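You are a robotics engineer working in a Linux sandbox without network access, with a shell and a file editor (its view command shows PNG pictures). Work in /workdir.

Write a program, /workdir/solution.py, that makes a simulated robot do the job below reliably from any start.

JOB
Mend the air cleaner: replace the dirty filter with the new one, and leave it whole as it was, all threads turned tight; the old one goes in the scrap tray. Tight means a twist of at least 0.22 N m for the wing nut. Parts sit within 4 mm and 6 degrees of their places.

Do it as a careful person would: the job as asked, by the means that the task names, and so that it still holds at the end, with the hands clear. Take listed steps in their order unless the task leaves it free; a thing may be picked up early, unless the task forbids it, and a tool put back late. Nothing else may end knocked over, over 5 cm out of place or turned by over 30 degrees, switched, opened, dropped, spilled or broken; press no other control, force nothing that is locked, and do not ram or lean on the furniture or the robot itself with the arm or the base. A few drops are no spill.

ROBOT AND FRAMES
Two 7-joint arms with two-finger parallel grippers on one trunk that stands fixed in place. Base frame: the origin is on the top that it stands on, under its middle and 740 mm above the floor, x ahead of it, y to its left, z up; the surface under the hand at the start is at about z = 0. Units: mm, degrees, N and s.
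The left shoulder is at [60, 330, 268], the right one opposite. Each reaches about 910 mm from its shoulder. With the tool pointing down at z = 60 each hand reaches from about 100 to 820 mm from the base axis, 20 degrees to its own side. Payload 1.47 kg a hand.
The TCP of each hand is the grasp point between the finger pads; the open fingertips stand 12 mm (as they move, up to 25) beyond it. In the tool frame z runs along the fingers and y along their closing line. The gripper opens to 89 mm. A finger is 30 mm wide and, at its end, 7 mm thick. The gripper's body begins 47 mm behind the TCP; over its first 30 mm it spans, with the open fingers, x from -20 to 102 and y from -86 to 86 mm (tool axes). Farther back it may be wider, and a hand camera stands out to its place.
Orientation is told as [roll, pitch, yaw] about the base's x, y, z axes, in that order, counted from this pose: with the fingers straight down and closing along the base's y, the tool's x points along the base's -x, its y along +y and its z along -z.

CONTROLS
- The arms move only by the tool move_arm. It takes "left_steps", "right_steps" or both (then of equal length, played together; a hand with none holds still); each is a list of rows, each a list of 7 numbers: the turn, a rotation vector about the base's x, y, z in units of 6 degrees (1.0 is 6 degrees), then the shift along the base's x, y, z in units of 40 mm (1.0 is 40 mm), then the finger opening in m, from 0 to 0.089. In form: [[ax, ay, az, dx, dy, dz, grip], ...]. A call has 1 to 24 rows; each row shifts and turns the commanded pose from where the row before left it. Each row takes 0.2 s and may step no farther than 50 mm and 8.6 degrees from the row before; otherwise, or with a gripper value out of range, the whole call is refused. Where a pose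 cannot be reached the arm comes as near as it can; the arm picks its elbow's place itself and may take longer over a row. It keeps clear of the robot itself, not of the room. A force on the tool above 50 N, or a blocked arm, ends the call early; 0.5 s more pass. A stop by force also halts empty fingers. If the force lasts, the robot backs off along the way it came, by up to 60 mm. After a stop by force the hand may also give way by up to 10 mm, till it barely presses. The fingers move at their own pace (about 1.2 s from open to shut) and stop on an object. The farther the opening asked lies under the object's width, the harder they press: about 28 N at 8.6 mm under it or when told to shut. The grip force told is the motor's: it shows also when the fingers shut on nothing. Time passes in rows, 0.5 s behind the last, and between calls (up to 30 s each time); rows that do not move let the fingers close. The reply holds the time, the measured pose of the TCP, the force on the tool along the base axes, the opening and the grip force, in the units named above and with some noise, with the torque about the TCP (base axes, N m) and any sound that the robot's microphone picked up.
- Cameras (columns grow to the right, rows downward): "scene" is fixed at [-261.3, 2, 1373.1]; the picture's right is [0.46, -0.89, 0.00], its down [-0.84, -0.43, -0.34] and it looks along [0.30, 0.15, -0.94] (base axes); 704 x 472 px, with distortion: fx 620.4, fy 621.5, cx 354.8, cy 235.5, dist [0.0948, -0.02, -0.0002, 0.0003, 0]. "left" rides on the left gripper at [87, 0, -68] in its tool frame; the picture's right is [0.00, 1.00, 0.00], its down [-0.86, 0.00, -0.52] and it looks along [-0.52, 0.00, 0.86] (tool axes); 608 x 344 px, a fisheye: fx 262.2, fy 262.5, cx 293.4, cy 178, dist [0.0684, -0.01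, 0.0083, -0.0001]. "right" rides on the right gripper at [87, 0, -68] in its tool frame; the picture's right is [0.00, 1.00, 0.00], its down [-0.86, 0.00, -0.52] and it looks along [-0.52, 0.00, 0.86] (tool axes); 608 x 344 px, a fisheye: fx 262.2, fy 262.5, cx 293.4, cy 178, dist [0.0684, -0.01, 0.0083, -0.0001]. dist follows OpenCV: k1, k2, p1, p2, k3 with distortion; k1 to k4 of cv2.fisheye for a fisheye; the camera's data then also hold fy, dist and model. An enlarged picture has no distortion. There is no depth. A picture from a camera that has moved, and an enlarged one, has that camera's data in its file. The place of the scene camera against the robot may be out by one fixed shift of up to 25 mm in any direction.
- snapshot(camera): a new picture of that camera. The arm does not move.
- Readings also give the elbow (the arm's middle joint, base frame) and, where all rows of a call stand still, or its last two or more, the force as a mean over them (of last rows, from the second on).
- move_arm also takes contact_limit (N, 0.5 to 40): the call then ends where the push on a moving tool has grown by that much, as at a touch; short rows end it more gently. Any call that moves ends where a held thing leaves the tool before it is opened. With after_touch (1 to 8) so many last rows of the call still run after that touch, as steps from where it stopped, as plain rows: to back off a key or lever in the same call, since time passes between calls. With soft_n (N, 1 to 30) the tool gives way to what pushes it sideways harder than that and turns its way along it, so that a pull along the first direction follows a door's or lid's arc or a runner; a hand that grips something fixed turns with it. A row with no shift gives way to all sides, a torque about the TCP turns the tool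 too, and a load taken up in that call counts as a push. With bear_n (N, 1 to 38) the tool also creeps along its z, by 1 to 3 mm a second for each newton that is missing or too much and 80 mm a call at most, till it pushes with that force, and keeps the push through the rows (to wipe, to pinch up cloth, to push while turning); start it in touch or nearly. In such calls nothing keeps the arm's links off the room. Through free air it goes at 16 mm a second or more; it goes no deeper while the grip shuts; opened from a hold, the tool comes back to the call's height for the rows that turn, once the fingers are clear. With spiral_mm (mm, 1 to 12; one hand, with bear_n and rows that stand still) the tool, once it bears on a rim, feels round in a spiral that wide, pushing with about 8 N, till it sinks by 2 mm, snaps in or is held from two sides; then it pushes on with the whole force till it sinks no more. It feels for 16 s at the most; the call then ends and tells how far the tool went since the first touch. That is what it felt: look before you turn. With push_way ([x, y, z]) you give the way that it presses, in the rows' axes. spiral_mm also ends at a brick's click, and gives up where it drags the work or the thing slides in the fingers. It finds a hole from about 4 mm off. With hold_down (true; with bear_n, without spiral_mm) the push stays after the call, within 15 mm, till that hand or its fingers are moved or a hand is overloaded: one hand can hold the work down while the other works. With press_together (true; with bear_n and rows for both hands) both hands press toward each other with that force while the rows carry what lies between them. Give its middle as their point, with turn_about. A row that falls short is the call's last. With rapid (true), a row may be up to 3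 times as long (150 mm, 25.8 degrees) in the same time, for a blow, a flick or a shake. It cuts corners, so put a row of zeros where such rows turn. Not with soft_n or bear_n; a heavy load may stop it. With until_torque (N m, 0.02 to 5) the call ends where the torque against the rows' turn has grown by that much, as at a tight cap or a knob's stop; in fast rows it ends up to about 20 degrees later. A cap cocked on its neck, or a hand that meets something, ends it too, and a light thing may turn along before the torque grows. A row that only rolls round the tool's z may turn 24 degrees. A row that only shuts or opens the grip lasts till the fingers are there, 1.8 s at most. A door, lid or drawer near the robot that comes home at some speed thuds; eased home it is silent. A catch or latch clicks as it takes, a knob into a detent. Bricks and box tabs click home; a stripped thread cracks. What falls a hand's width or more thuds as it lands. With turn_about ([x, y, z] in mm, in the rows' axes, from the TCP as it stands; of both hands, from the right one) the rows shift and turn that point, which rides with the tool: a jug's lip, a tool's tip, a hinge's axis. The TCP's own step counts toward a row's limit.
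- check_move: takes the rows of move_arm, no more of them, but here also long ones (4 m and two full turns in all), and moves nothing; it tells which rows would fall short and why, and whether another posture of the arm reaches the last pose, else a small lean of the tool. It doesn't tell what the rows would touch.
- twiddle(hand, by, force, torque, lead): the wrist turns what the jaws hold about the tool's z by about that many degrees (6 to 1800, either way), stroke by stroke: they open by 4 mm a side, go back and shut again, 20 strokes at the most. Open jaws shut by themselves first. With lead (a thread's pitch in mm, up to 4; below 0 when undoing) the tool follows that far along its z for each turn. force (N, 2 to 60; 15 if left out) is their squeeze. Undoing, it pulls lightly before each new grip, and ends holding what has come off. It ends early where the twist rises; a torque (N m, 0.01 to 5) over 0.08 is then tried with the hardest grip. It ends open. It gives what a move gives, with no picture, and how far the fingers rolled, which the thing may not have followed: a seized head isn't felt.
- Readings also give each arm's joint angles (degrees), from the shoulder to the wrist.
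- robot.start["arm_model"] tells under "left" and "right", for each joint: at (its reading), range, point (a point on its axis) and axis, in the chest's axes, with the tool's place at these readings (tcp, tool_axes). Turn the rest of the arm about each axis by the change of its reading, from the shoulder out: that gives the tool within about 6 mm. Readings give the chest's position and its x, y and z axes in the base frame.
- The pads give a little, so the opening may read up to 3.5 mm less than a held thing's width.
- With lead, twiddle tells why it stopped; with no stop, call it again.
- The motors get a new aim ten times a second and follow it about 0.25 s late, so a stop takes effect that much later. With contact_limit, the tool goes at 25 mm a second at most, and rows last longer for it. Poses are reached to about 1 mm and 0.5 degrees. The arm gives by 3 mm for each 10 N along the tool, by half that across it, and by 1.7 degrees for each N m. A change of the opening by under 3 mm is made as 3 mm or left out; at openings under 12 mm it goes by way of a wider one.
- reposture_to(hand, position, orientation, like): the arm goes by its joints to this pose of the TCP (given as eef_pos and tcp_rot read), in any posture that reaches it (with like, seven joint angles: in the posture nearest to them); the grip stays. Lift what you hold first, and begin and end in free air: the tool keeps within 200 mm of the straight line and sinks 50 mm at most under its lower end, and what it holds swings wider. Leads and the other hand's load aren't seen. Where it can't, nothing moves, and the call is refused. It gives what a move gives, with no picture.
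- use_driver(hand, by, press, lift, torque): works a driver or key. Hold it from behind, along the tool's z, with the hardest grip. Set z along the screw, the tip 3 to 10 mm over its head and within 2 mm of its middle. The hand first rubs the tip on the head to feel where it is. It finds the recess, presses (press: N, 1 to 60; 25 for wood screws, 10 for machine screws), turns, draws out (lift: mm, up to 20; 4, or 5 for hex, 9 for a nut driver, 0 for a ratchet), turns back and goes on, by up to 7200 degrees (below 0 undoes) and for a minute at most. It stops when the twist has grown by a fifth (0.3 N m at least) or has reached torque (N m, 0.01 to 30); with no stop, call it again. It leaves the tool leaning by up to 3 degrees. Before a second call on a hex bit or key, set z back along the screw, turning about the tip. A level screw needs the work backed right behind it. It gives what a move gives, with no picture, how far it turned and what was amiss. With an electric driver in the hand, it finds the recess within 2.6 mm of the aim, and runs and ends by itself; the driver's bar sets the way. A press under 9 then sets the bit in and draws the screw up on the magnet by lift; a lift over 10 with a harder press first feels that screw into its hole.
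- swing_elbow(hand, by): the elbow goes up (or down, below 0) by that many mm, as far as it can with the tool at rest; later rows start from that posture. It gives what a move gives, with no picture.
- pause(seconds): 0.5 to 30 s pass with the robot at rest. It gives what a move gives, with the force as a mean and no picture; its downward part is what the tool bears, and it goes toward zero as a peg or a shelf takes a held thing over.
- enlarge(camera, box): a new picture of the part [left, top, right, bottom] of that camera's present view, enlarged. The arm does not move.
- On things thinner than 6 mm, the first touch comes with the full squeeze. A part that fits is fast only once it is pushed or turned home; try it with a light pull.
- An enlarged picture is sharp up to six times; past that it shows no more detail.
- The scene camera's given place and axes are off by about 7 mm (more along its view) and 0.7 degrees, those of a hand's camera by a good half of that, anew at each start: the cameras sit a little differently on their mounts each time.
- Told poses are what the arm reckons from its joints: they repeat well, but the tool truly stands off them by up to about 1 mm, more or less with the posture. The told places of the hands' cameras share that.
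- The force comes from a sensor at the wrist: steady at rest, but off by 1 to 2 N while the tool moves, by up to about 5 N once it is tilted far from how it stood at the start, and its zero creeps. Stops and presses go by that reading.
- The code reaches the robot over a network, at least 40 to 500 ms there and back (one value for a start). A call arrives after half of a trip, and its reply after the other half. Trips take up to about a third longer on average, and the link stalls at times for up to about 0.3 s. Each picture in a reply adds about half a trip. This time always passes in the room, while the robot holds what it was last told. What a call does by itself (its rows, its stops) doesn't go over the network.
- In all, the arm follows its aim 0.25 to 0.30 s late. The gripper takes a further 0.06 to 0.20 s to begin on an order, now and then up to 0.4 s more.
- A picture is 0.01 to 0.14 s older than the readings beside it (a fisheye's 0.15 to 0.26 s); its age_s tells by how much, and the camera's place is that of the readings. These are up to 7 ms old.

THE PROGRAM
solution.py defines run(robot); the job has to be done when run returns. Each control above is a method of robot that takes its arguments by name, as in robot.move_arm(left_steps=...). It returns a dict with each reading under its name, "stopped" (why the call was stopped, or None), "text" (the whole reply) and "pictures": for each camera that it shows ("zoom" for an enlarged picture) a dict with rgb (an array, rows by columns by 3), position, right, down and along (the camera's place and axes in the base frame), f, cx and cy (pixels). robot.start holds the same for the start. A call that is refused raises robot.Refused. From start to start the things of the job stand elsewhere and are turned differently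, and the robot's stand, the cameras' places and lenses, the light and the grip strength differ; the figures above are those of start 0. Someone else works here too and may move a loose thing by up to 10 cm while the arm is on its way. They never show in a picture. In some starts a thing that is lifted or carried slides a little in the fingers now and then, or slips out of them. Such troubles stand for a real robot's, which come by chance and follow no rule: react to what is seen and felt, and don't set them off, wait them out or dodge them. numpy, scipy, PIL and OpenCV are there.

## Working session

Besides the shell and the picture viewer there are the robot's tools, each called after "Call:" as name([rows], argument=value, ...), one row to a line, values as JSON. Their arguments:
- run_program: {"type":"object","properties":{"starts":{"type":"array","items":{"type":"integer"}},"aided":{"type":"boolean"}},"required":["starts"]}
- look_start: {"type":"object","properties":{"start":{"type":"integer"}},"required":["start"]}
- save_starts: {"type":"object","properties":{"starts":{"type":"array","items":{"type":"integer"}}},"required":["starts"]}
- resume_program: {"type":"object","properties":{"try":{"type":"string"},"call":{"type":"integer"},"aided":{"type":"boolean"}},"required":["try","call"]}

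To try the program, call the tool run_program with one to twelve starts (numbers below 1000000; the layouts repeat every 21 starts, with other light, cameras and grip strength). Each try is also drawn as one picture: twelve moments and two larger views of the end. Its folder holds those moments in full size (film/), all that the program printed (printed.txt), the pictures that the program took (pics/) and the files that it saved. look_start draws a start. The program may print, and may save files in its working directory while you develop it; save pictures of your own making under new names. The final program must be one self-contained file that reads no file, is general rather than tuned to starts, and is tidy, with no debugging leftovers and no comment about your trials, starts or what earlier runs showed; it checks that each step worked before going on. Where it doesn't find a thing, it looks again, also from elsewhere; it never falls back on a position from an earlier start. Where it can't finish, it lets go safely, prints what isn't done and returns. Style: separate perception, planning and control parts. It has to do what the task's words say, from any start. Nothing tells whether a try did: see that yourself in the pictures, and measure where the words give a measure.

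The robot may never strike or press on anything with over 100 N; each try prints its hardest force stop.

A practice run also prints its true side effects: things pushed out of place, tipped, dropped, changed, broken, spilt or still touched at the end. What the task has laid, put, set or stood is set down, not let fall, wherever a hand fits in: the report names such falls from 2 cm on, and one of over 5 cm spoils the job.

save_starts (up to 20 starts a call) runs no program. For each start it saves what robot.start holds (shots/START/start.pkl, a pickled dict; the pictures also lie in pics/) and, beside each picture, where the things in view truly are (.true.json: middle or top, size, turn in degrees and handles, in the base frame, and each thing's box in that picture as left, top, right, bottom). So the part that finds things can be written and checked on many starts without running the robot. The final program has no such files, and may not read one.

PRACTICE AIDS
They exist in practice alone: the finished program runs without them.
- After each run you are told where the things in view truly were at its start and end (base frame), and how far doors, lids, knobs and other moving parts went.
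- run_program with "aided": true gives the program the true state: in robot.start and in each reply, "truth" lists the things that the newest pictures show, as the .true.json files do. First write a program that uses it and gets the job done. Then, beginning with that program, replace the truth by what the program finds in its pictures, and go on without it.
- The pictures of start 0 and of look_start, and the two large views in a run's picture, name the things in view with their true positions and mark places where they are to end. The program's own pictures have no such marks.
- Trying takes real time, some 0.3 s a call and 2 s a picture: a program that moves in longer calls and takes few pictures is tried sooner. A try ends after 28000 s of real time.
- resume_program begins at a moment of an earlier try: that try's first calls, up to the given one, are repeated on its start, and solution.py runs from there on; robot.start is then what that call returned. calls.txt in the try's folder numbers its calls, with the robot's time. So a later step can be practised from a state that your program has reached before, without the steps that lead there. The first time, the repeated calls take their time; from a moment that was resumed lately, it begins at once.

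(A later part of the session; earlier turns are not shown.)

Call:
run_program(starts=[0,1], aided=true)

```text
start 0: the program ran to its end; ended at 953 s after 541 calls; force stops 0; side effects: none; picture: runs/022_start0/film.png
truly, at the start (base frame, mm): new filter middle [114.0, 497.0, 25.0], turned -4.0 degrees; air cleaner lid middle [157.0, 170.0, 71.0], turned -90.0 degrees; sealing washer middle [157.0, 170.0, 91.0], turned -90.0 degrees; wing nut middle [157.0, 170.0, 107.0], turned -90.0 degrees; cleaner scrap top [217.0, -110.0, 4.0], turned -90.0 degrees; air cleaner leaflet middle [510.0, 110.0, 133.0], turned -88.0 degrees; scrap tray middle [217.0, -110.0, 20.0], turned -90.0 degrees
truly, at the end (base frame, mm): new filter middle [158.0, 169.0, 40.0], turned -138.0 degrees; air cleaner lid middle [158.0, 170.0, 70.0], turned -168.0 degrees; sealing washer middle [157.0, 171.0, 90.0], turned -100.0 degrees; wing nut middle [157.0, 170.0, 107.0], turned -177.0 degrees; dirty filter middle [219.0, -108.0, 29.0], turned -167.0 degrees; cleaner scrap top [217.0, -110.0, 4.0], turned -90.0 degrees
15.7 q[54, 16, 27, 117, -9, 49, -98] 
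      #523 r 3  p[157.0, 169.6, 124.8] r[0.1, 0.3, 3.9] F[-0.4, 0.2, 0.2] T0.11 g15.7 q[54, 16, 27, 117, -9, 49, -98] 
      #524 r 12 {'until_torque': 0.45} p[157.4, 169.6, 124.8] r[0.0, 0.3, -0.4] F[-0.2, 0.4, 0.9] T0.05 g15.7 q[54, 16, 26, 116, -9, 49, -94] stopped in row 4 (right hand): the torque grew by the amount asked; the commanded pose is now the measured one
      #525 r 1  p[157.4, 169.7, 124.7] r[0.0, 0.3, -0.7] F[0.2, -0.3, 2.0] T0.36 g15.7 q[54, 16, 26, 116, -9, 49, -94] 
      #526 r 3  p[157.4, 169.7, 124.8] r[0.0, 0.3, -0.9] F[0.3, 0.2, 1.4] T0.15 g15.7 q[54, 16, 26, 116, -9, 49, -94] 
      #527 r 12 {'until_torque': 0.45} p[157.5, 169.7, 124.7] r[-0.1, 0.2, -18.2] F[0.6, 1.1, 0.4] T0.64 g16.5 q[56, 16, 24, 116, -8, 49, -77] 
      #528 r 3  p[157.4, 169.7, 124.7] r[-0.1, 0.2, -18.4] F[0.6, -1.1, 2.5] T0.55 g15.9 q[56, 16, 24, 116, -8, 49, -77] 
      #529 r 1  p[157.8, 169.5, 124.5] r[0.0, 0.2, -15.6] F[0.1, 0.3, 1.1] T-0.1 g15.7 q[56, 16, 24, 116, -8, 49, -80] 
      #530 r 1  p[157.6, 169.4, 124.4] r[-0.1, 0.2, -15.4] F[0.0, 0.7, 0.2] T0.0 g57.7 q[56, 16, 25, 116, -8, 49, -80] 
      #531 r 3  p[157.6, 169.7, 160.2] r[0.0, 0.2, -15.4] F[0.0, 0.6, 0.4] T0.0 g57.7 q[55, 13, 26, 114, -6, 54, -81] 
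  the wing nut takes 0.55 N m
      #532 r 11  p[157.7, 169.0, 172.1] r[-0.2, -0.1, -68.2] F[0.1, 0.5, 0.4] T0.01 g57.7 q[58, 12, 22, 113, -5, 56, -29] 
   @534 examine wing nut: [157.  169.3  95.5] tilt 0.0 yaw -177 q 0.61 (0.3s)  TRUE [157.0, 170.0, 107.0] z[95.0, 119.0] tilt 0 yaw -177.0
Done: screw the wing nut tight.
      #535 r 3  p[157.5, 168.8, 250.7] r[-0.2, 0.0, -68.1] F[-0.4, 0.4, 0.5] T0.0 g57.7 q[57, 7, 23, 105, -3, 68, -31] 
      #536 r 13  p[109.4, -74.8, 399.2] r[-0.2, 0.1, -68.1] F[0.1, 0.4, 0.2] T0.01 g57.7 q[60, -41, 11, 122, 8, 98, -43] 
      #537 r 24  p[316.9, -293.7, 399.9] r[-0.1, 0.1, -84.2] F[-0.3, 0.5, 0.4] T0.01 g57.7 q[45, -44, -20, 122, -14, 100, -68] 
      #538 r 1  p[318.5, -306.5, 399.7] r[-0.1, 0.1, -84.8] F[0.0, 0.7, 0.1] T0.01 g57.7 q[44, -45, -22, 122, -15, 101, -69] 
      #539 r 8  p[457.5, -294.5, 400.1] r[-0.2, 0.0, -84.8] F[-0.1, 0.5, 0.2] T0.01 g57.7 q[50, -18, -36, 103, -10, 92, -80] 
      #540 r REPOS  p[457.3, -294.1, 399.9] r[-0.1, 0.0, -84.8] F[0.1, 0.6, 0.1] T0.01 g57.7 q[18, -14, -11, 103, -3, 91, -88] 
      #541 r REPOS  p[457.3, -294.7, 400.3] r[-0.1, 0.0, -84.9] F[0.1, 0.5, 0.3] T0.01 g57.7 q[7, -14, -1, 103, 0, 91, -90] 
Done: take the hands away.

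start 1: the program ran to its end; ended at 231 s after 129 calls; force stops 0; side effects: none; picture: runs/022_start1/film.png
truly, at the start (base frame, mm): new filter middle [212.0, 502.0, 25.0], turned -59.0 degrees; air cleaner lid middle [157.0, 170.0, 71.0], turned -90.0 degrees; sealing washer middle [157.0, 170.0, 91.0], turned -90.0 degrees; wing nut middle [157.0, 170.0, 107.0], turned -90.0 degrees; cleaner scrap top [217.0, -110.0, 4.0], turned -90.0 degrees; air cleaner leaflet middle [462.0, 106.0, 133.0], turned -94.0 degrees
truly, at the end (base frame, mm): new filter middle [212.0, 502.0, 25.0], turned -59.0 degrees; air cleaner lid middle [157.0, 170.0, 71.0], turned -90.0 degrees; sealing washer middle [157.0, 170.0, 91.0], turned -90.0 degrees; wing nut middle [157.0, 170.0, 107.0], turned -90.0 degrees; cleaner scrap top [217.0, -110.0, 4.0], turned -90.0 degrees; air cleaner leaflet middle [462.0, 106.0, 133.0], turned -94.0 degrees; scrap tray middle [217.0, -110.0, 20.0], turned -90.0 degrees
7] 
      #95 r 16  p[189.8, 27.5, 399.4] r[0.0, 0.0, -160.0] F[-0.2, 0.1, -0.1] T0.0 g88.9 q[25, -22, 34, 106, 12, 93, 38] 
      #98 r 15  p[189.8, 27.5, 399.6] r[0.1, -0.1, 115.0] F[-0.3, 0.2, -0.2] T0.0 g88.9 q[7, -28, 45, 105, 20, 95, 116] 
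      #99 r REPOS  p[190.3, 27.5, 400.0] r[-0.1, -0.1, 115.1] F[0.1, -0.1, -0.1] T0.0 g88.9 q[43, -19, 21, 106, 7, 91, 128] 
      #100 r REPOS  p[189.7, 27.0, 399.4] r[-0.1, -0.1, 115.1] F[-0.3, -0.2, -0.3] T-0.01 g88.9 q[66, -18, 3, 107, 1, 91, 134] 
   @102 survey_for lid: [159.5 159.3  55.2] tilt 0.0 yaw -3 q 0.54 / [180.1 159.   55.2] tilt 0.0 yaw -8 q 0.42 (8.6s)  TRUE [157.0, 170.0, 71.0] z[55.0, 86.0] tilt 0 yaw -90.0
      #103 r 10  p[159.2, 159.0, 285.8] r[0.0, -0.2, 178.6] F[0.0, 0.0, 0.2] T0.01 g88.9 q[72, 4, 7, 103, 0, 73, 80] 
      #106 r 3  p[159.9, 159.7, 195.8] r[0.0, -0.2, 178.5] F[0.1, -0.2, 0.1] T0.01 g88.9 q[71, 8, 8, 113, -1, 59, 81] 
      #109 r 16  p[159.8, 159.6, 195.6] r[0.0, -0.1, -91.3] F[-0.1, -0.3, 0.0] T0.01 g88.9 q[64, 8, 15, 113, -2, 59, -8] 
      #112 r 15  p[159.4, 158.9, 196.5] r[0.0, 0.0, -1.4] F[-0.4, 0.0, 0.4] T0.0 g88.9 q[63, 8, 16, 114, -2, 59, -98] 
   calib None [0. 0. 0.] [0.0, 0.0, 0.0] colour [0.18000000715255737, 0.25999999046325684] 
      #115 r 24  p[159.2, 163.0, 283.2] r[0.0, -0.1, -123.7] F[-0.2, 0.0, -0.2] T0.01 g88.9 q[64, 5, 15, 102, -1, 73, 23] 
      #116 r 10  p[159.5, 165.7, 285.7] r[-0.1, 0.0, 178.5] F[-0.3, -0.3, 0.1] T0.0 g88.9 q[65, 5, 14, 101, -1, 74, 81] 
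      #119 r 4  p[161.1, 165.9, 197.1] r[-0.1, 0.0, 178.4] F[-0.2, 0.0, 0.8] T0.0 g88.9 q[65, 9, 14, 112, -2, 60, 82] 
      #122 r 15  p[161.2, 165.5, 196.4] r[0.0, 0.0, -91.3] F[-0.2, -0.3, -0.2] T0.0 g88.9 q[62, 9, 17, 112, -3, 60, -8] 
      #125 r 15  p[161.0, 165.8, 196.5] r[0.2, 0.1, -1.6] F[-0.3, -0.1, 0.1] T0.0 g88.9 q[55, 9, 25, 112, -4, 60, -97] 
   calib None [0. 0. 0.] [0.0, 0.0, 0.0] colour [0.18000000715255737, 0.25999999046325684] 
      #128 r 3  p[160.5, 165.6, 231.6] r[0.2, 0.1, -1.7] F[-0.5, -0.2, -0.3] T0.0 g88.9 q[54, 7, 26, 108, -3, 65, -97] 
      #129 r 3  p[160.5, 165.8, 311.2] r[0.2, 0.1, -1.7] F[0.0, -0.2, 0.0] T0.0 g88.9 q[54, 6, 26, 97, -2, 78, -98] 
Stopped, because the air cleaner, the scrap tray or room for the parts was not seen. Not done: find the things; take off the wing nut; take off the washer; take off the lid; put the dirty filter in the scrap tray; seat the new filter; put the lid back; put the washer back; screw the wing nut tight; take the hands away.
```

```bash
cd /workdir; grep -v "^      #" runs/022_start0/printed.txt | cut -c1-210; grep -v "^      #" runs/022_start1/printed.txt | cut -c1-210; ls runs/022_start1/pics | head -30 | tr '\n' ' '
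```

```text
   @20 survey_for lid: [153.6 171.9  55.2] tilt 0.0 yaw 0 q 0.48 / [513.9 141.8  55.2] tilt 0.0 yaw -1 q 0.30 (2.3s)  TRUE [157.0, 170.0, 71.0] z[55.0, 86.0] tilt 0 yaw -90.0
   calib [157.54, 168.86, 55.2] [-2.  -1.3  4.8] [0.25, 0.01, 0.04] colour [0.1899999976158142, 0.33000001311302185] [[-0.1, 0.0, 0.1], [0.1, -0.0, -0.1], [-0.0, -0.0, -0.1], [0.0, 0.0, 0.1]]
   @34 survey_for new filter: [116.  495.1  -0. ] tilt 0.0 yaw 2 q 0.66 / [ 91.2 492.4   0. ] tilt 0.0 yaw -6 q 0.49 (2.0s)  TRUE [114.0, 497.0, 25.0] z[0.0, 50.0] tilt 0 yaw -4.0
   @34 survey_for scrap tray: [ 219.2 -109.2   -0. ] tilt 0.0 yaw -0 q 0.69 (6.1s)  TRUE [217.0, -110.0, 20.0] z[0.0, 40.0] tilt 0 yaw -90.0
   @34 survey_for leaflet: [512.5 106.    0. ] tilt 0.0 yaw 2 q 0.58 / [46.8 53.5  0. ] tilt 0.0 yaw -0 q 0.31 (3.3s)  TRUE [510.0, 110.0, 133.0] z[0.0, 265.0] tilt 0 yaw -88.0
   far corner [620. 720.] parking {'lid': [470.0, -250.0], 'wing nut': [310.0, 170.0], 'washer': [310.0, 70.0]}
Done: find the things.
   @38 examine wing nut: [157.2 170.5  97. ] tilt 0.0 yaw 90 q 0.72 (0.3s)  TRUE [157.0, 170.0, 107.0] z[95.0, 119.0] tilt 0 yaw -90.0
   @53 examine wing nut: [158.  169.2  95.2] tilt 0.0 yaw 149 q 0.63 (0.3s)  TRUE [157.0, 170.0, 107.0] z[95.0, 119.0] tilt 0 yaw -31.0
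   @167 examine_held wing nut: [309.7 170.   81.6] tilt 0.0 yaw 111 q 0.77 (0.3s)  TRUE [309.0, 171.0, 94.0] z[82.0, 106.0] tilt 0 yaw 112.0
   @177 examine wing nut: [310.5 170.6  -0.2] tilt 0.0 yaw -69 q 0.76 (0.4s)  TRUE [310.0, 172.0, 12.0] z[0.0, 24.0] tilt 0 yaw 112.0
Done: take off the wing nut.
   @181 examine washer: [157.9 169.5  86.8] tilt 0.0 yaw -1 q 0.71 (0.2s)  TRUE [157.0, 170.0, 91.0] z[86.0, 95.0] tilt 0 yaw -89.0
   @188 examine_held washer: [309.4  70.8  13.3] tilt 0.0 yaw -32 q 0.68 (0.3s)  TRUE [309.0, 72.0, 18.0] z[13.0, 22.0] tilt 0 yaw -120.0
   @198 examine washer: [310.8  70.4   1.3] tilt 0.0 yaw -29 q 0.78 (0.2s)  TRUE [310.0, 71.0, 5.0] z[0.0, 9.0] tilt 0 yaw -120.0
Done: take off the washer.
   @202 examine lid: [157.5 169.1  55.2] tilt 0.0 yaw 1 q 0.76 (0.2s)  TRUE [157.0, 170.0, 71.0] z[55.0, 86.0] tilt 0 yaw -90.0
   @210 examine_held lid: [ 471.2 -250.9    8.8] tilt 0.0 yaw -60 q 0.70 (0.2s)  TRUE [471.0, -250.0, 24.0] z[8.0, 40.0] tilt 0 yaw -160.0
   @220 examine lid: [ 469.6 -248.8    0.1] tilt 0.0 yaw -54 q 0.77 (0.2s)  TRUE [470.0, -248.0, 16.0] z[0.0, 31.0] tilt 0 yaw -160.0
Done: take off the lid.
   @225 examine dirty filter: [157.1 169.1  15. ] tilt 0.0 yaw -3 q 0.78 (0.2s)  TRUE [157.0, 170.0, 40.0] z[15.0, 65.0] tilt 0 yaw -90.0
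   @233 examine_held dirty filter: [ 220.4 -109.    48.5] tilt 0.0 yaw -86 q 0.66 (0.2s)  TRUE [221.0, -108.0, 74.0] z[48.0, 99.0] tilt 0 yaw -167.0
   @243 examine dirty filter: [ 219.4 -108.8    3.7] tilt 0.0 yaw -91 q 0.76 (0.2s)  TRUE [219.0, -108.0, 29.0] z[4.0, 54.0] tilt 0 yaw -167.0
Done: put the dirty filter in the scrap tray.
   @258 examine new filter: [107.7 497.6   1.5] tilt 0.0 yaw 5 q 0.80 (0.2s)  TRUE [114.0, 497.0, 25.0] z[0.0, 50.0] tilt 0 yaw -4.0
   @261 examine new filter: [107.7 497.2   1.5] tilt 0.0 yaw 4 q 0.82 (0.2s)  TRUE [114.0, 497.0, 25.0] z[0.0, 50.0] tilt 0 yaw -4.0
   calib [113.47, 497.64, 0.0] [1.8 2.  4.4] [-0.55, -0.0, -0.04] colour [0.18000000715255737, 0.3199999928474426] [[0.1, 0.0, -0.0], [-0.0, 0.0, 0.1], [0.0, -0.0, -0.1], [-0.1, 0.0, 0.0]]
   @277 examine new filter: [113.4 497.7  -0.2] tilt 0.0 yaw 3 q 0.78 (0.2s)  TRUE [114.0, 497.0, 25.0] z[0.0, 50.0] tilt 0 yaw -4.0
   @287 examine_held new filter: [157.3 170.5 105.8] tilt 0.0 yaw -128 q 0.71 (0.2s)  TRUE [158.0, 170.0, 132.0] z[105.0, 158.0] tilt 1 yaw -135.0
  the new filter stopped short of its place; trying again
   @309 examine_held new filter: [158.1 170.2 116.6] tilt 0.0 yaw -125 q 0.67 (0.2s)  TRUE [158.0, 170.0, 142.0] z[116.0, 167.0] tilt 0 yaw -137.0
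   @321 examine new filter: [158.1 169.4  15. ] tilt 0.0 yaw -124 q 0.83 (0.2s)  TRUE [158.0, 169.0, 40.0] z[15.0, 65.0] tilt 0 yaw -138.0
   @333 examine new filter: [158.4 167.9  15.1] tilt 0.0 yaw -126 q 0.79 (0.2s)  TRUE [158.0, 169.0, 40.0] z[15.0, 65.0] tilt 0 yaw -138.0
Done: seat the new filter.
   @337 examine lid: [ 469.4 -249.1    0. ] tilt 0.0 yaw -53 q 0.80 (0.2s)  TRUE [470.0, -248.0, 16.0] z[0.0, 31.0] tilt 0 yaw -160.0
   @347 examine_held lid: [156.9 169.  119.2] tilt 0.0 yaw -69 q 0.70 (0.2s)  TRUE [157.0, 170.0, 135.0] z[119.0, 151.0] tilt 0 yaw -168.0
   @358 examine lid: [158.  168.9  55.4] tilt 0.0 yaw -69 q 0.76 (0.2s)  TRUE [158.0, 170.0, 71.0] z[55.0, 86.0] tilt 0 yaw -168.0
Done: put the lid back.
   @362 examine washer: [309.6  70.3   1. ] tilt 0.0 yaw -31 q 0.76 (0.2s)  TRUE [310.0, 71.0, 5.0] z[0.0, 9.0] tilt 0 yaw -120.0
   @369 examine_held washer: [157.1 168.7 118.7] tilt 0.0 yaw -10 q 0.62 (0.3s)  TRUE [157.0, 170.0, 124.0] z[119.0, 128.0] tilt 0 yaw -100.0
   @379 examine washer: [157.1 170.3  87.2] tilt 0.0 yaw -6 q 0.67 (0.2s)  TRUE [157.0, 171.0, 91.0] z[86.0, 95.0] tilt 0 yaw -100.0
Done: put the washer back.
   @383 examine wing nut: [310.6 170.7  -0.2] tilt 0.0 yaw -69 q 0.76 (0.3s)  TRUE [310.0, 172.0, 12.0] z[0.0, 24.0] tilt 0 yaw 112.0
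   @391 examine_held wing nut: [157.4 167.8 118.9] tilt 0.0 yaw 80 q 0.67 (0.3s)  TRUE [157.0, 169.0, 130.0] z[118.0, 143.0] tilt 0 yaw -100.0
   @490 examine wing nut: [157.1 168.6  95.2] tilt 0.0 yaw 65 q 0.62 (0.3s)  TRUE [157.0, 170.0, 107.0] z[95.0, 119.0] tilt 0 yaw -115.0
   @513 examine wing nut: [158.4 169.4  95.9] tilt 0.0 yaw 22 q 0.73 (0.3s)  TRUE [157.0, 170.0, 107.0] z[95.0, 119.0] tilt 0 yaw -158.0
  the wing nut takes 0.55 N m
   @534 examine wing nut: [157.  169.3  95.5] tilt 0.0 yaw -177 q 0.61 (0.3s)  TRUE [157.0, 170.0, 107.0] z[95.0, 119.0] tilt 0 yaw -177.0
Done: screw the wing nut tight.
Done: take the hands away.
   @20 survey_for lid: [165.7 162.2  55.2] tilt 0.0 yaw -2 q 0.50 / [502.3  33.1  55.2] tilt 0.0 yaw -4 q 0.34 (2.6s)  TRUE [157.0, 170.0, 71.0] z[55.0, 86.0] tilt 0 yaw -90.0
   calib None [0. 0. 0.] [0.0, 0.0, 0.0] colour [0.18000000715255737, 0.25999999046325684] 
   calib None [0. 0. 0.] [0.0, 0.0, 0.0] colour [0.18000000715255737, 0.25999999046325684] 
   @60 survey_for lid: [165.7 162.2  55.2] tilt 0.0 yaw -2 q 0.52 / [177.3 138.7  55.2] tilt 0.0 yaw 1 q 0.41 (4.9s)  TRUE [157.0, 170.0, 71.0] z[55.0, 86.0] tilt 0 yaw -90.0
   calib None [0. 0. 0.] [0.0, 0.0, 0.0] colour [0.17000000178813934, 0.25999999046325684] 
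   calib None [0. 0. 0.] [0.0, 0.0, 0.0] colour [0.17000000178813934, 0.25999999046325684] 
   @102 survey_for lid: [159.5 159.3  55.2] tilt 0.0 yaw -3 q 0.54 / [180.1 159.   55.2] tilt 0.0 yaw -8 q 0.42 (8.6s)  TRUE [157.0, 170.0, 71.0] z[55.0, 86.0] tilt 0 yaw -90.0
   calib None [0. 0. 0.] [0.0, 0.0, 0.0] colour [0.18000000715255737, 0.25999999046325684] 
   calib None [0. 0. 0.] [0.0, 0.0, 0.0] colour [0.18000000715255737, 0.25999999046325684] 
Stopped, because the air cleaner, the scrap tray or room for the parts was not seen. Not done: find the things; take off the wing nut; take off the washer; take off the lid; put the dirty filter in the scrap tr
000_left.json 000_left.png 000_right.json 000_right.png 000_scene.json 000_scene.png 014_right.json 014_right.png 018_right.json 018_right.png 022_right.json 022_right.png 026_right.json 026_right.png 032_zoom.json 032_zoom.png 036_zoom.json 036_zoom.png 040_zoom.json 040_zoom.png 044_zoom.json 044_zoom.png 049_zoom.json 049_zoom.png 053_zoom.json 053_zoom.png 057_zoom.json 057_zoom.png 061_zoom.json 061_zoom.png 
```

```bash
cd /workdir; awk '/Done: put the washer back/{f=1} f' runs/022_start0/printed.txt | sed -E 's/ q\[[^]]*\]//; s/stopped in row/STOP/; s/\(right hand\).*//' | cut -c1-150 | awk 'NR<42 || NR>95' | head -110
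```

```text
Done: put the washer back.
      #380 r 17  p[310.8, 170.8, 76.1] r[0.1, 0.1, -158.7] F[-0.1, 0.5, 0.3] T0.01 g41.5 
      #381 r 1  p[310.5, 170.7, 75.9] r[0.1, 0.1, -158.6] F[0.0, 0.3, 0.3] T0.0 g57.7 
   @383 examine wing nut: [310.6 170.7  -0.2] tilt 0.0 yaw -69 q 0.76 (0.3s)  TRUE [310.0, 172.0, 12.0] z[0.0, 24.0] tilt 0 yaw 112.0
      #384 r 2  p[310.6, 170.1, 55.7] r[0.1, 0.0, -158.6] F[0.0, 0.6, 0.3] T0.01 g57.7 
      #385 r 12 {'contact_limit': 4} p[310.9, 170.3, 27.0] r[0.1, 0.1, -158.6] F[0.0, 0.6, 0.3] T0.02 g57.7 
      #386 r 1  p[311.0, 170.4, 27.3] r[0.1, 0.1, -158.6] F[-0.1, 0.5, 0.5] T0.02 g45.5 
      #387 r 3 {'contact_limit': 12} p[311.1, 170.4, 37.0] r[0.1, 0.1, -158.6] F[0.0, 0.5, 0.0] T0.0 g45.5 
      #388 r 24  p[170.7, 171.1, 147.4] r[0.1, 0.1, -23.1] F[0.0, 0.4, -0.1] T0.0 g45.5 
      #389 r 3  p[157.7, 169.2, 145.8] r[0.2, 0.1, -10.3] F[0.2, 0.6, 0.1] T0.01 g45.5 
   @391 examine_held wing nut: [157.4 167.8 118.9] tilt 0.0 yaw 80 q 0.67 (0.3s)  TRUE [157.0, 169.0, 130.0] z[118.0, 143.0] tilt 0 yaw -100.0
      #392 r 1  p[157.0, 170.3, 144.3] r[0.2, 0.1, -10.3] F[0.0, 0.5, 0.1] T0.01 g45.5 
      #393 r 1  p[158.2, 170.5, 141.4] r[0.1, 0.1, -10.3] F[0.0, 0.3, 0.0] T0.0 g45.5 
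      #394 r 1  p[157.0, 170.0, 137.9] r[0.1, 0.1, -10.3] F[-0.2, 0.5, -0.1] T0.0 g45.5 
      #395 r 1  p[158.1, 170.5, 135.5] r[0.2, 0.1, -10.4] F[-0.2, 0.6, 0.0] T0.0 g45.5 
      #396 r 14 {'contact_limit': 3.0} p[157.4, 169.4, 128.6] r[0.1, 0.1, -10.3] F[0.0, 0.3, 0.4] T0.01 g45.5 STOP 6 
      #397 r 9 {'contact_limit': 3.0} p[157.4, 169.4, 128.6] r[0.1, 0.1, -10.3] F[-0.3, 0.4, 0.5] T0.01 g45.5 STOP 3 
      #398 r 6 {'bear_n': 5} p[157.3, 169.4, 128.6] r[0.2, 0.0, -10.3] F[0.4, 1.5, 4.7] T0.02 g45.5 
      #399 r 12 {'bear_n': 5} p[157.7, 169.6, 127.9] r[-0.1, 0.5, 178.8] F[0.7, 0.3, 4.0] T0.04 g45.5 
      #400 r 3  p[157.7, 169.6, 127.9] r[-0.1, 0.5, 178.8] F[0.7, 0.1, 3.9] T0.03 g45.5 
      #401 r 1  p[157.7, 169.5, 127.9] r[-0.1, 0.5, 178.8] F[1.9, 1.9, 2.5] T0.0 g45.5 
      #402 r 3  p[157.7, 169.5, 127.9] r[-0.1, 0.5, 178.8] F[1.9, 2.0, 2.6] T0.0 g45.5 
      #403 r 1  p[157.7, 169.5, 127.9] r[-0.1, 0.5, 178.8] F[1.9, 1.9, 2.6] T0.0 g45.5 
      #404 r 3  p[157.7, 169.5, 127.9] r[-0.1, 0.5, 178.8] F[1.9, 1.8, 2.6] T0.0 g45.5 
      #405 r 1  p[157.7, 169.6, 127.9] r[-0.1, 0.5, 178.8] F[0.8, 1.4, 1.0] T-0.03 g45.5 
      #406 r 3  p[157.7, 169.6, 127.9] r[-0.1, 0.5, 178.8] F[0.1, 1.1, 0.8] T-0.02 g45.5 
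      #407 r 1  p[157.7, 169.5, 127.9] r[-0.1, 0.5, 178.8] F[0.7, 4.1, -5.1] T-0.03 g45.5 
      #408 r 3  p[157.7, 169.5, 127.9] r[-0.1, 0.5, 178.8] F[0.7, 4.1, -5.0] T-0.02 g45.5 
      #409 r 1  p[157.7, 169.6, 127.9] r[-0.1, 0.5, 178.8] F[0.2, 1.8, -2.0] T-0.02 g45.5 
      #410 r 1  p[157.7, 169.6, 127.9] r[-0.1, 0.5, 178.8] F[-0.2, 0.6, 0.5] T0.0 g58.3 
      #411 r 8  p[157.4, 169.1, 128.0] r[0.3, -0.5, -0.9] F[-0.1, 0.2, 0.3] T0.0 g58.3 
      #412 r 1  p[157.5, 169.1, 128.1] r[0.2, -0.5, -1.2] F[0.0, 0.4, 0.4] T0.0 g58.3 
      #413 r 1  p[157.6, 169.6, 128.4] r[0.4, -0.5, -1.1] F[-0.9, 2.9, 2.1] T-0.01 g45.5 
      #414 r 3  p[157.6, 169.6, 128.4] r[0.4, -0.5, -1.1] F[-0.9, 2.7, 2.2] T-0.01 g45.5 
      #415 r 1  p[157.6, 169.6, 128.4] r[0.3, -0.5, -1.2] F[-0.1, 1.3, 1.0] T0.01 g45.5 
      #416 r 3  p[157.6, 169.6, 128.4] r[0.3, -0.5, -1.2] F[-0.1, 0.9, 0.5] T0.01 g45.5 
      #417 r 12 {'until_torque': 0.12} p[157.3, 169.5, 127.9] r[0.2, 0.5, 178.8] F[-0.3, 2.9, 0.1] T-0.01 g45.5 
      #418 r 1  p[157.7, 169.3, 128.0] r[0.2, 0.5, 178.8] F[0.0, 0.8, 0.1] T0.01 g58.3 
      #419 r 8  p[158.1, 169.3, 128.7] r[0.4, -0.6, -0.8] F[-0.2, 0.8, 0.5] T0.0 g58.3 
      #420 r 1  p[158.0, 169.2, 128.5] r[0.3, -0.6, -1.1] F[0.0, 0.7, 0.2] T0.01 g58.3 
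      #421 r 1  p[157.9, 169.6, 127.6] r[0.4, -0.6, -1.1] F[-0.1, 0.9, 0.6] T0.01 g45.5 
      #476 r 1  p[157.7, 169.4, 124.5] r[0.7, -0.9, -1.2] F[-0.3, 0.7, 0.3] T0.01 g57.7 
      #477 r 1  p[157.7, 169.4, 124.6] r[0.7, -0.9, -1.2] F[-0.2, 0.7, 0.4] T0.0 g45.5 
      #478 r 3  p[157.7, 169.4, 124.6] r[0.7, -0.9, -1.2] F[-0.2, 0.5, 0.6] T0.0 g45.5 
      #479 r 12 {'until_torque': 0.12} p[157.2, 169.7, 124.2] r[0.5, 0.2, 178.4] F[-0.6, 5.2, 0.5] T0.07 g45.5 
      #480 r 1  p[157.4, 168.6, 124.1] r[0.5, 0.2, 178.9] F[0.0, 0.7, 0.4] T0.01 g57.7 
      #481 r 8  p[157.3, 169.6, 124.7] r[0.8, -0.9, -1.1] F[-0.2, 0.9, 0.4] T0.0 g57.7 
      #482 r 1  p[157.2, 169.4, 123.7] r[0.7, -0.9, -1.3] F[0.0, 0.8, 0.3] T0.0 g57.7 
      #483 r 1  p[157.2, 169.4, 123.8] r[0.7, -0.9, -1.3] F[0.0, 0.7, 0.6] T0.01 g45.5 
      #484 r 3  p[157.2, 169.4, 123.8] r[0.7, -0.9, -1.3] F[0.2, 0.7, 0.5] T0.01 g45.5 
      #485 r 12 {'until_torque': 0.12} p[157.2, 169.6, 123.8] r[0.8, -0.6, -24.8] F[-0.7, 1.6, 0.3] T-0.12 g45.5 STOP 3 
      #486 r 1  p[157.2, 169.6, 123.7] r[0.8, -0.7, -24.3] F[-0.1, 0.7, 0.3] T0.01 g57.7 
      #487 r 3  p[156.3, 169.4, 158.9] r[0.8, -0.6, -24.3] F[0.0, 0.6, 0.3] T-0.01 g57.7 
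      #488 r 3  p[156.5, 168.1, 173.7] r[0.8, -1.0, -24.3] F[-0.2, 0.9, 0.4] T0.01 g57.7 
   @490 examine wing nut: [157.1 168.6  95.2] tilt 0.0 yaw 65 q 0.62 (0.3s)  TRUE [157.0, 170.0, 107.0] z[95.0, 119.0] tilt 0 yaw -115.0
      #491 r 2  p[157.0, 168.6, 152.8] r[0.0, -0.4, -24.8] F[0.0, 0.6, 0.2] T0.01 g57.7 
      #492 r 12 {'contact_limit': 4} p[156.9, 169.0, 124.0] r[0.0, -0.4, -24.7] F[-0.1, 0.7, 0.3] T0.01 g57.7 
      #493 r 1  p[157.4, 169.5, 124.8] r[0.2, -0.4, -24.7] F[-0.2, 3.9, 0.4] T-0.01 g45.5 
      #494 r 3  p[157.4, 169.5, 124.8] r[0.2, -0.3, -24.7] F[-0.2, 3.9, 0.4] T-0.01 g45.5 
      #495 r 1  p[157.4, 169.6, 124.8] r[0.2, -0.4, -24.7] F[0.1, 1.4, 0.5] T-0.01 g45.5 
      #496 r 3  p[157.4, 169.6, 124.8] r[0.1, -0.4, -24.7] F[0.1, 1.0, 0.7] T-0.01 g45.5 
      #497 r 6 {'bear_n': 5} p[157.4, 169.6, 124.7] r[0.2, -0.4, -24.7] F[-0.8, 0.1, 5.7] T-0.02 g45.5 
      #498 r 11 {'bear_n': 5} p[157.3, 169.4, 120.1] r[-0.1, 0.2, -138.0] F[-2.5, 2.5, 0.3] T-0.3 g15.9 STOP 10 
      #499 r 3  p[157.3, 169.4, 120.1] r[-0.2, 0.2, -138.0] F[-3.5, 2.2, 0.2] T-0.21 g15.9 
      #500 r 1  p[157.3, 169.4, 120.1] r[-0.2, 0.2, -137.9] F[-3.4, 0.5, 0.2] T-0.17 g15.7 
      #501 r 3  p[157.4, 169.4, 120.1] r[-0.2, 0.2, -137.8] F[-3.3, 0.2, 0.2] T-0.17 g15.7 
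      #502 r 1  p[157.4, 169.4, 120.1] r[-0.2, 0.2, -137.7] F[-1.4, 1.7, 0.3] T-0.1 g15.7 
      #503 r 3  p[157.3, 169.4, 120.1] r[-0.2, 0.2, -137.7] F[-0.1, 1.8, 0.2] T-0.24 g15.7 
      #504 r 3  p[157.3, 169.4, 120.1] r[-0.2, 0.3, -137.6] F[0.1, 2.9, 0.2] T-0.05 g15.7 
      #505 r 1  p[157.3, 169.4, 120.1] r[-0.2, 0.3, -137.5] F[0.6, 4.7, -4.5] T-0.04 g15.7 
      #506 r 3  p[157.3, 169.3, 120.1] r[-0.2, 0.3, -137.5] F[0.6, 4.0, -4.4] T-0.05 g15.7 
      #507 r 1  p[157.3, 169.3, 120.1] r[-0.2, 0.3, -137.5] F[0.3, 3.2, -2.7] T-0.01 g15.7 
      #508 r 3 {'until_torque': 0.12} p[157.9, 169.5, 121.8] r[-0.2, 0.4, -161.7] F[0.8, -0.4, 0.3] T0.02 g14.8 STOP 3 
      #509 r 1  p[156.9, 169.1, 119.3] r[-0.2, 0.4, -161.6] F[0.2, 0.6, 0.2] T0.01 g58.0 
      #510 r 3  p[157.0, 168.8, 155.0] r[-0.3, 0.4, -161.6] F[0.0, 0.9, 0.2] T0.0 g58.0 
      #511 r 3  p[157.3, 170.1, 170.6] r[-0.1, 0.7, -162.0] F[0.0, 0.8, 0.2] T0.01 g58.3 
   @513 examine wing nut: [158.4 169.4  95.9] tilt 0.0 yaw 22 q 0.73 (0.3s)  TRUE [157.0, 170.0, 107.0] z[95.0, 119.0] tilt 0 yaw -158.0
      #514 r 24  p[156.9, 170.6, 180.6] r[0.4, -0.4, -25.3] F[-0.1, 0.7, 0.4] T0.0 g58.0 
      #515 r 9  p[156.9, 170.2, 150.9] r[0.2, -0.2, 22.0] F[0.0, 0.7, 0.2] T0.02 g58.0 
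      #516 r 1  p[157.7, 168.8, 152.5] r[0.2, 0.2, 21.5] F[0.1, 0.7, 0.2] T0.0 g58.0 
      #517 r 11 {'contact_limit': 4} p[157.3, 168.7, 124.9] r[0.2, 0.3, 21.4] F[0.1, 0.5, 0.2] T0.01 g58.0 
      #518 r 1  p[157.6, 169.5, 124.6] r[0.3, 0.2, 21.5] F[0.1, 3.1, 0.3] T-0.04 g14.5 
      #519 r 3  p[157.6, 169.5, 124.6] r[0.3, 0.2, 21.5] F[0.0, 4.0, 0.4] T0.04 g14.5 
      #520 r 1  p[157.6, 169.5, 124.6] r[0.2, 0.2, 21.5] F[-0.2, 0.9, 1.2] T0.04 g14.5 
      #521 r 3  p[157.6, 169.5, 124.6] r[0.2, 0.3, 21.5] F[0.3, 1.6, 0.3] T0.05 g14.5 
      #522 r 12 {'until_torque': 0.45} p[157.0, 169.6, 124.8] r[0.0, 0.2, 4.0] F[-0.3, 0.6, 0.4] T0.15 g15.7 
      #523 r 3  p[157.0, 169.6, 124.8] r[0.1, 0.3, 3.9] F[-0.4, 0.2, 0.2] T0.11 g15.7 
      #524 r 12 {'until_torque': 0.45} p[157.4, 169.6, 124.8] r[0.0, 0.3, -0.4] F[-0.2, 0.4, 0.9] T0.05 g15.7 STOP 4 
      #525 r 1  p[157.4, 169.7, 124.7] r[0.0, 0.3, -0.7] F[0.2, -0.3, 2.0] T0.36 g15.7 
      #526 r 3  p[157.4, 169.7, 124.8] r[0.0, 0.3, -0.9] F[0.3, 0.2, 1.4] T0.15 g15.7 
      #527 r 12 {'until_torque': 0.45} p[157.5, 169.7, 124.7] r[-0.1, 0.2, -18.2] F[0.6, 1.1, 0.4] T0.64 g16.5 
      #528 r 3  p[157.4, 169.7, 124.7] r[-0.1, 0.2, -18.4] F[0.6, -1.1, 2.5] T0.55 g15.9 
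      #529 r 1  p[157.8, 169.5, 124.5] r[0.0, 0.2, -15.6] F[0.1, 0.3, 1.1] T-0.1 g15.7 
      #530 r 1  p[157.6, 169.4, 124.4] r[-0.1, 0.2, -15.4] F[0.0, 0.7, 0.2] T0.0 g57.7 
      #531 r 3  p[157.6, 169.7, 160.2] r[0.0, 0.2, -15.4] F[0.0, 0.6, 0.4] T0.0 g57.7 
  the wing nut takes 0.55 N m
      #532 r 11  p[157.7, 169.0, 172.1] r[-0.2, -0.1, -68.2] F[0.1, 0.5, 0.4] T0.01 g57.7 
   @534 examine wing nut: [157.  169.3  95.5] tilt 0.0 yaw -177 q 0.61 (0.3s)  TRUE [157.0, 170.0, 107.0] z[95.0, 119.0] tilt 0 yaw -177.0
Done: screw the wing nut tight.
      #535 r 3  p[157.5, 168.8, 250.7] r[-0.2, 0.0, -68.1] F[-0.4, 0.4, 0.5] T0.0 g57.7 
      #536 r 13  p[109.4, -74.8, 399.2] r[-0.2, 0.1, -68.1] F[0.1, 0.4, 0.2] T0.01 g57.7 
      #537 r 24  p[316.9, -293.7, 399.9] r[-0.1, 0.1, -84.2] F[-0.3, 0.5, 0.4] T0.01 g57.7 
      #538 r 1  p[318.5, -306.5, 399.7] r[-0.1, 0.1, -84.8] F[0.0, 0.7, 0.1] T0.01 g57.7 
      #539 r 8  p[457.5, -294.5, 400.1] r[-0.2, 0.0, -84.8] F[-0.1, 0.5, 0.2] T0.01 g57.7 
      #540 r REPOS  p[457.3, -294.1, 399.9] r[-0.1, 0.0, -84.8] F[0.1, 0.6, 0.1] T0.01 g57.7 
      #541 r REPOS  p[457.3, -294.7, 400.3] r[-0.1, 0.0, -84.9] F[0.1, 0.5, 0.3] T0.01 g57.7 
Done: take the hands away.
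```

```bash
cd /workdir; ls; ls src dev runs; wc -l src/*; cat dev/mk.sh
```

```text
dev
pics
runs
shots
solution.py
src
start0
dev:
ba.py
ba2.py
ba3.pkl
ba3.py
ba4.py
ba5.py
cam.py
e1.py
e10.py
e11.py
e12.py
e13.py
e14.py
e15.py
e16.py
e2.py
e3.py
e4.py
e5.py
e6.py
e7.py
e8.py
e9.py
ed.py
hooks.py
hough.py
kin.py
lib0.py
m.py
mk.sh
scenes0.png
scenes1.png
scenes2.png
scenes3.png
t.py
t1.py
t2.py
t3.py
t4.py
t5.py
t6.py
tab.py
v.png
v1.png
v2.png
v3.png
v4.png
x1.py

runs:
003_start0
004_start0
005_start0
006_start0
007_start0
008_start0
009_start0
010_start0
011_start0
012_start0
013_start0
014_start0
015_start0
016_start0
017_start0
018_start0
019_start0
020_start0
021_start0
021_start1
022_start0
022_start1

src:
a_geometry.py
b_shapes.py
c_vision.py
d_planning.py
e_control.py
f_skills.py
g_job.py
  100 src/a_geometry.py
  136 src/b_shapes.py
  304 src/c_vision.py
  202 src/d_planning.py
  174 src/e_control.py
  200 src/f_skills.py
  261 src/g_job.py
 1377 total
#!/bin/bash
cd /workdir; cat src/*.py > solution.py; [ "$1" = final ] || cat dev/hooks.py >> solution.py; [ -n "$2" ] && cat $2 >> solution.py; python3 -c "import solution" && wc -l solution.py
```

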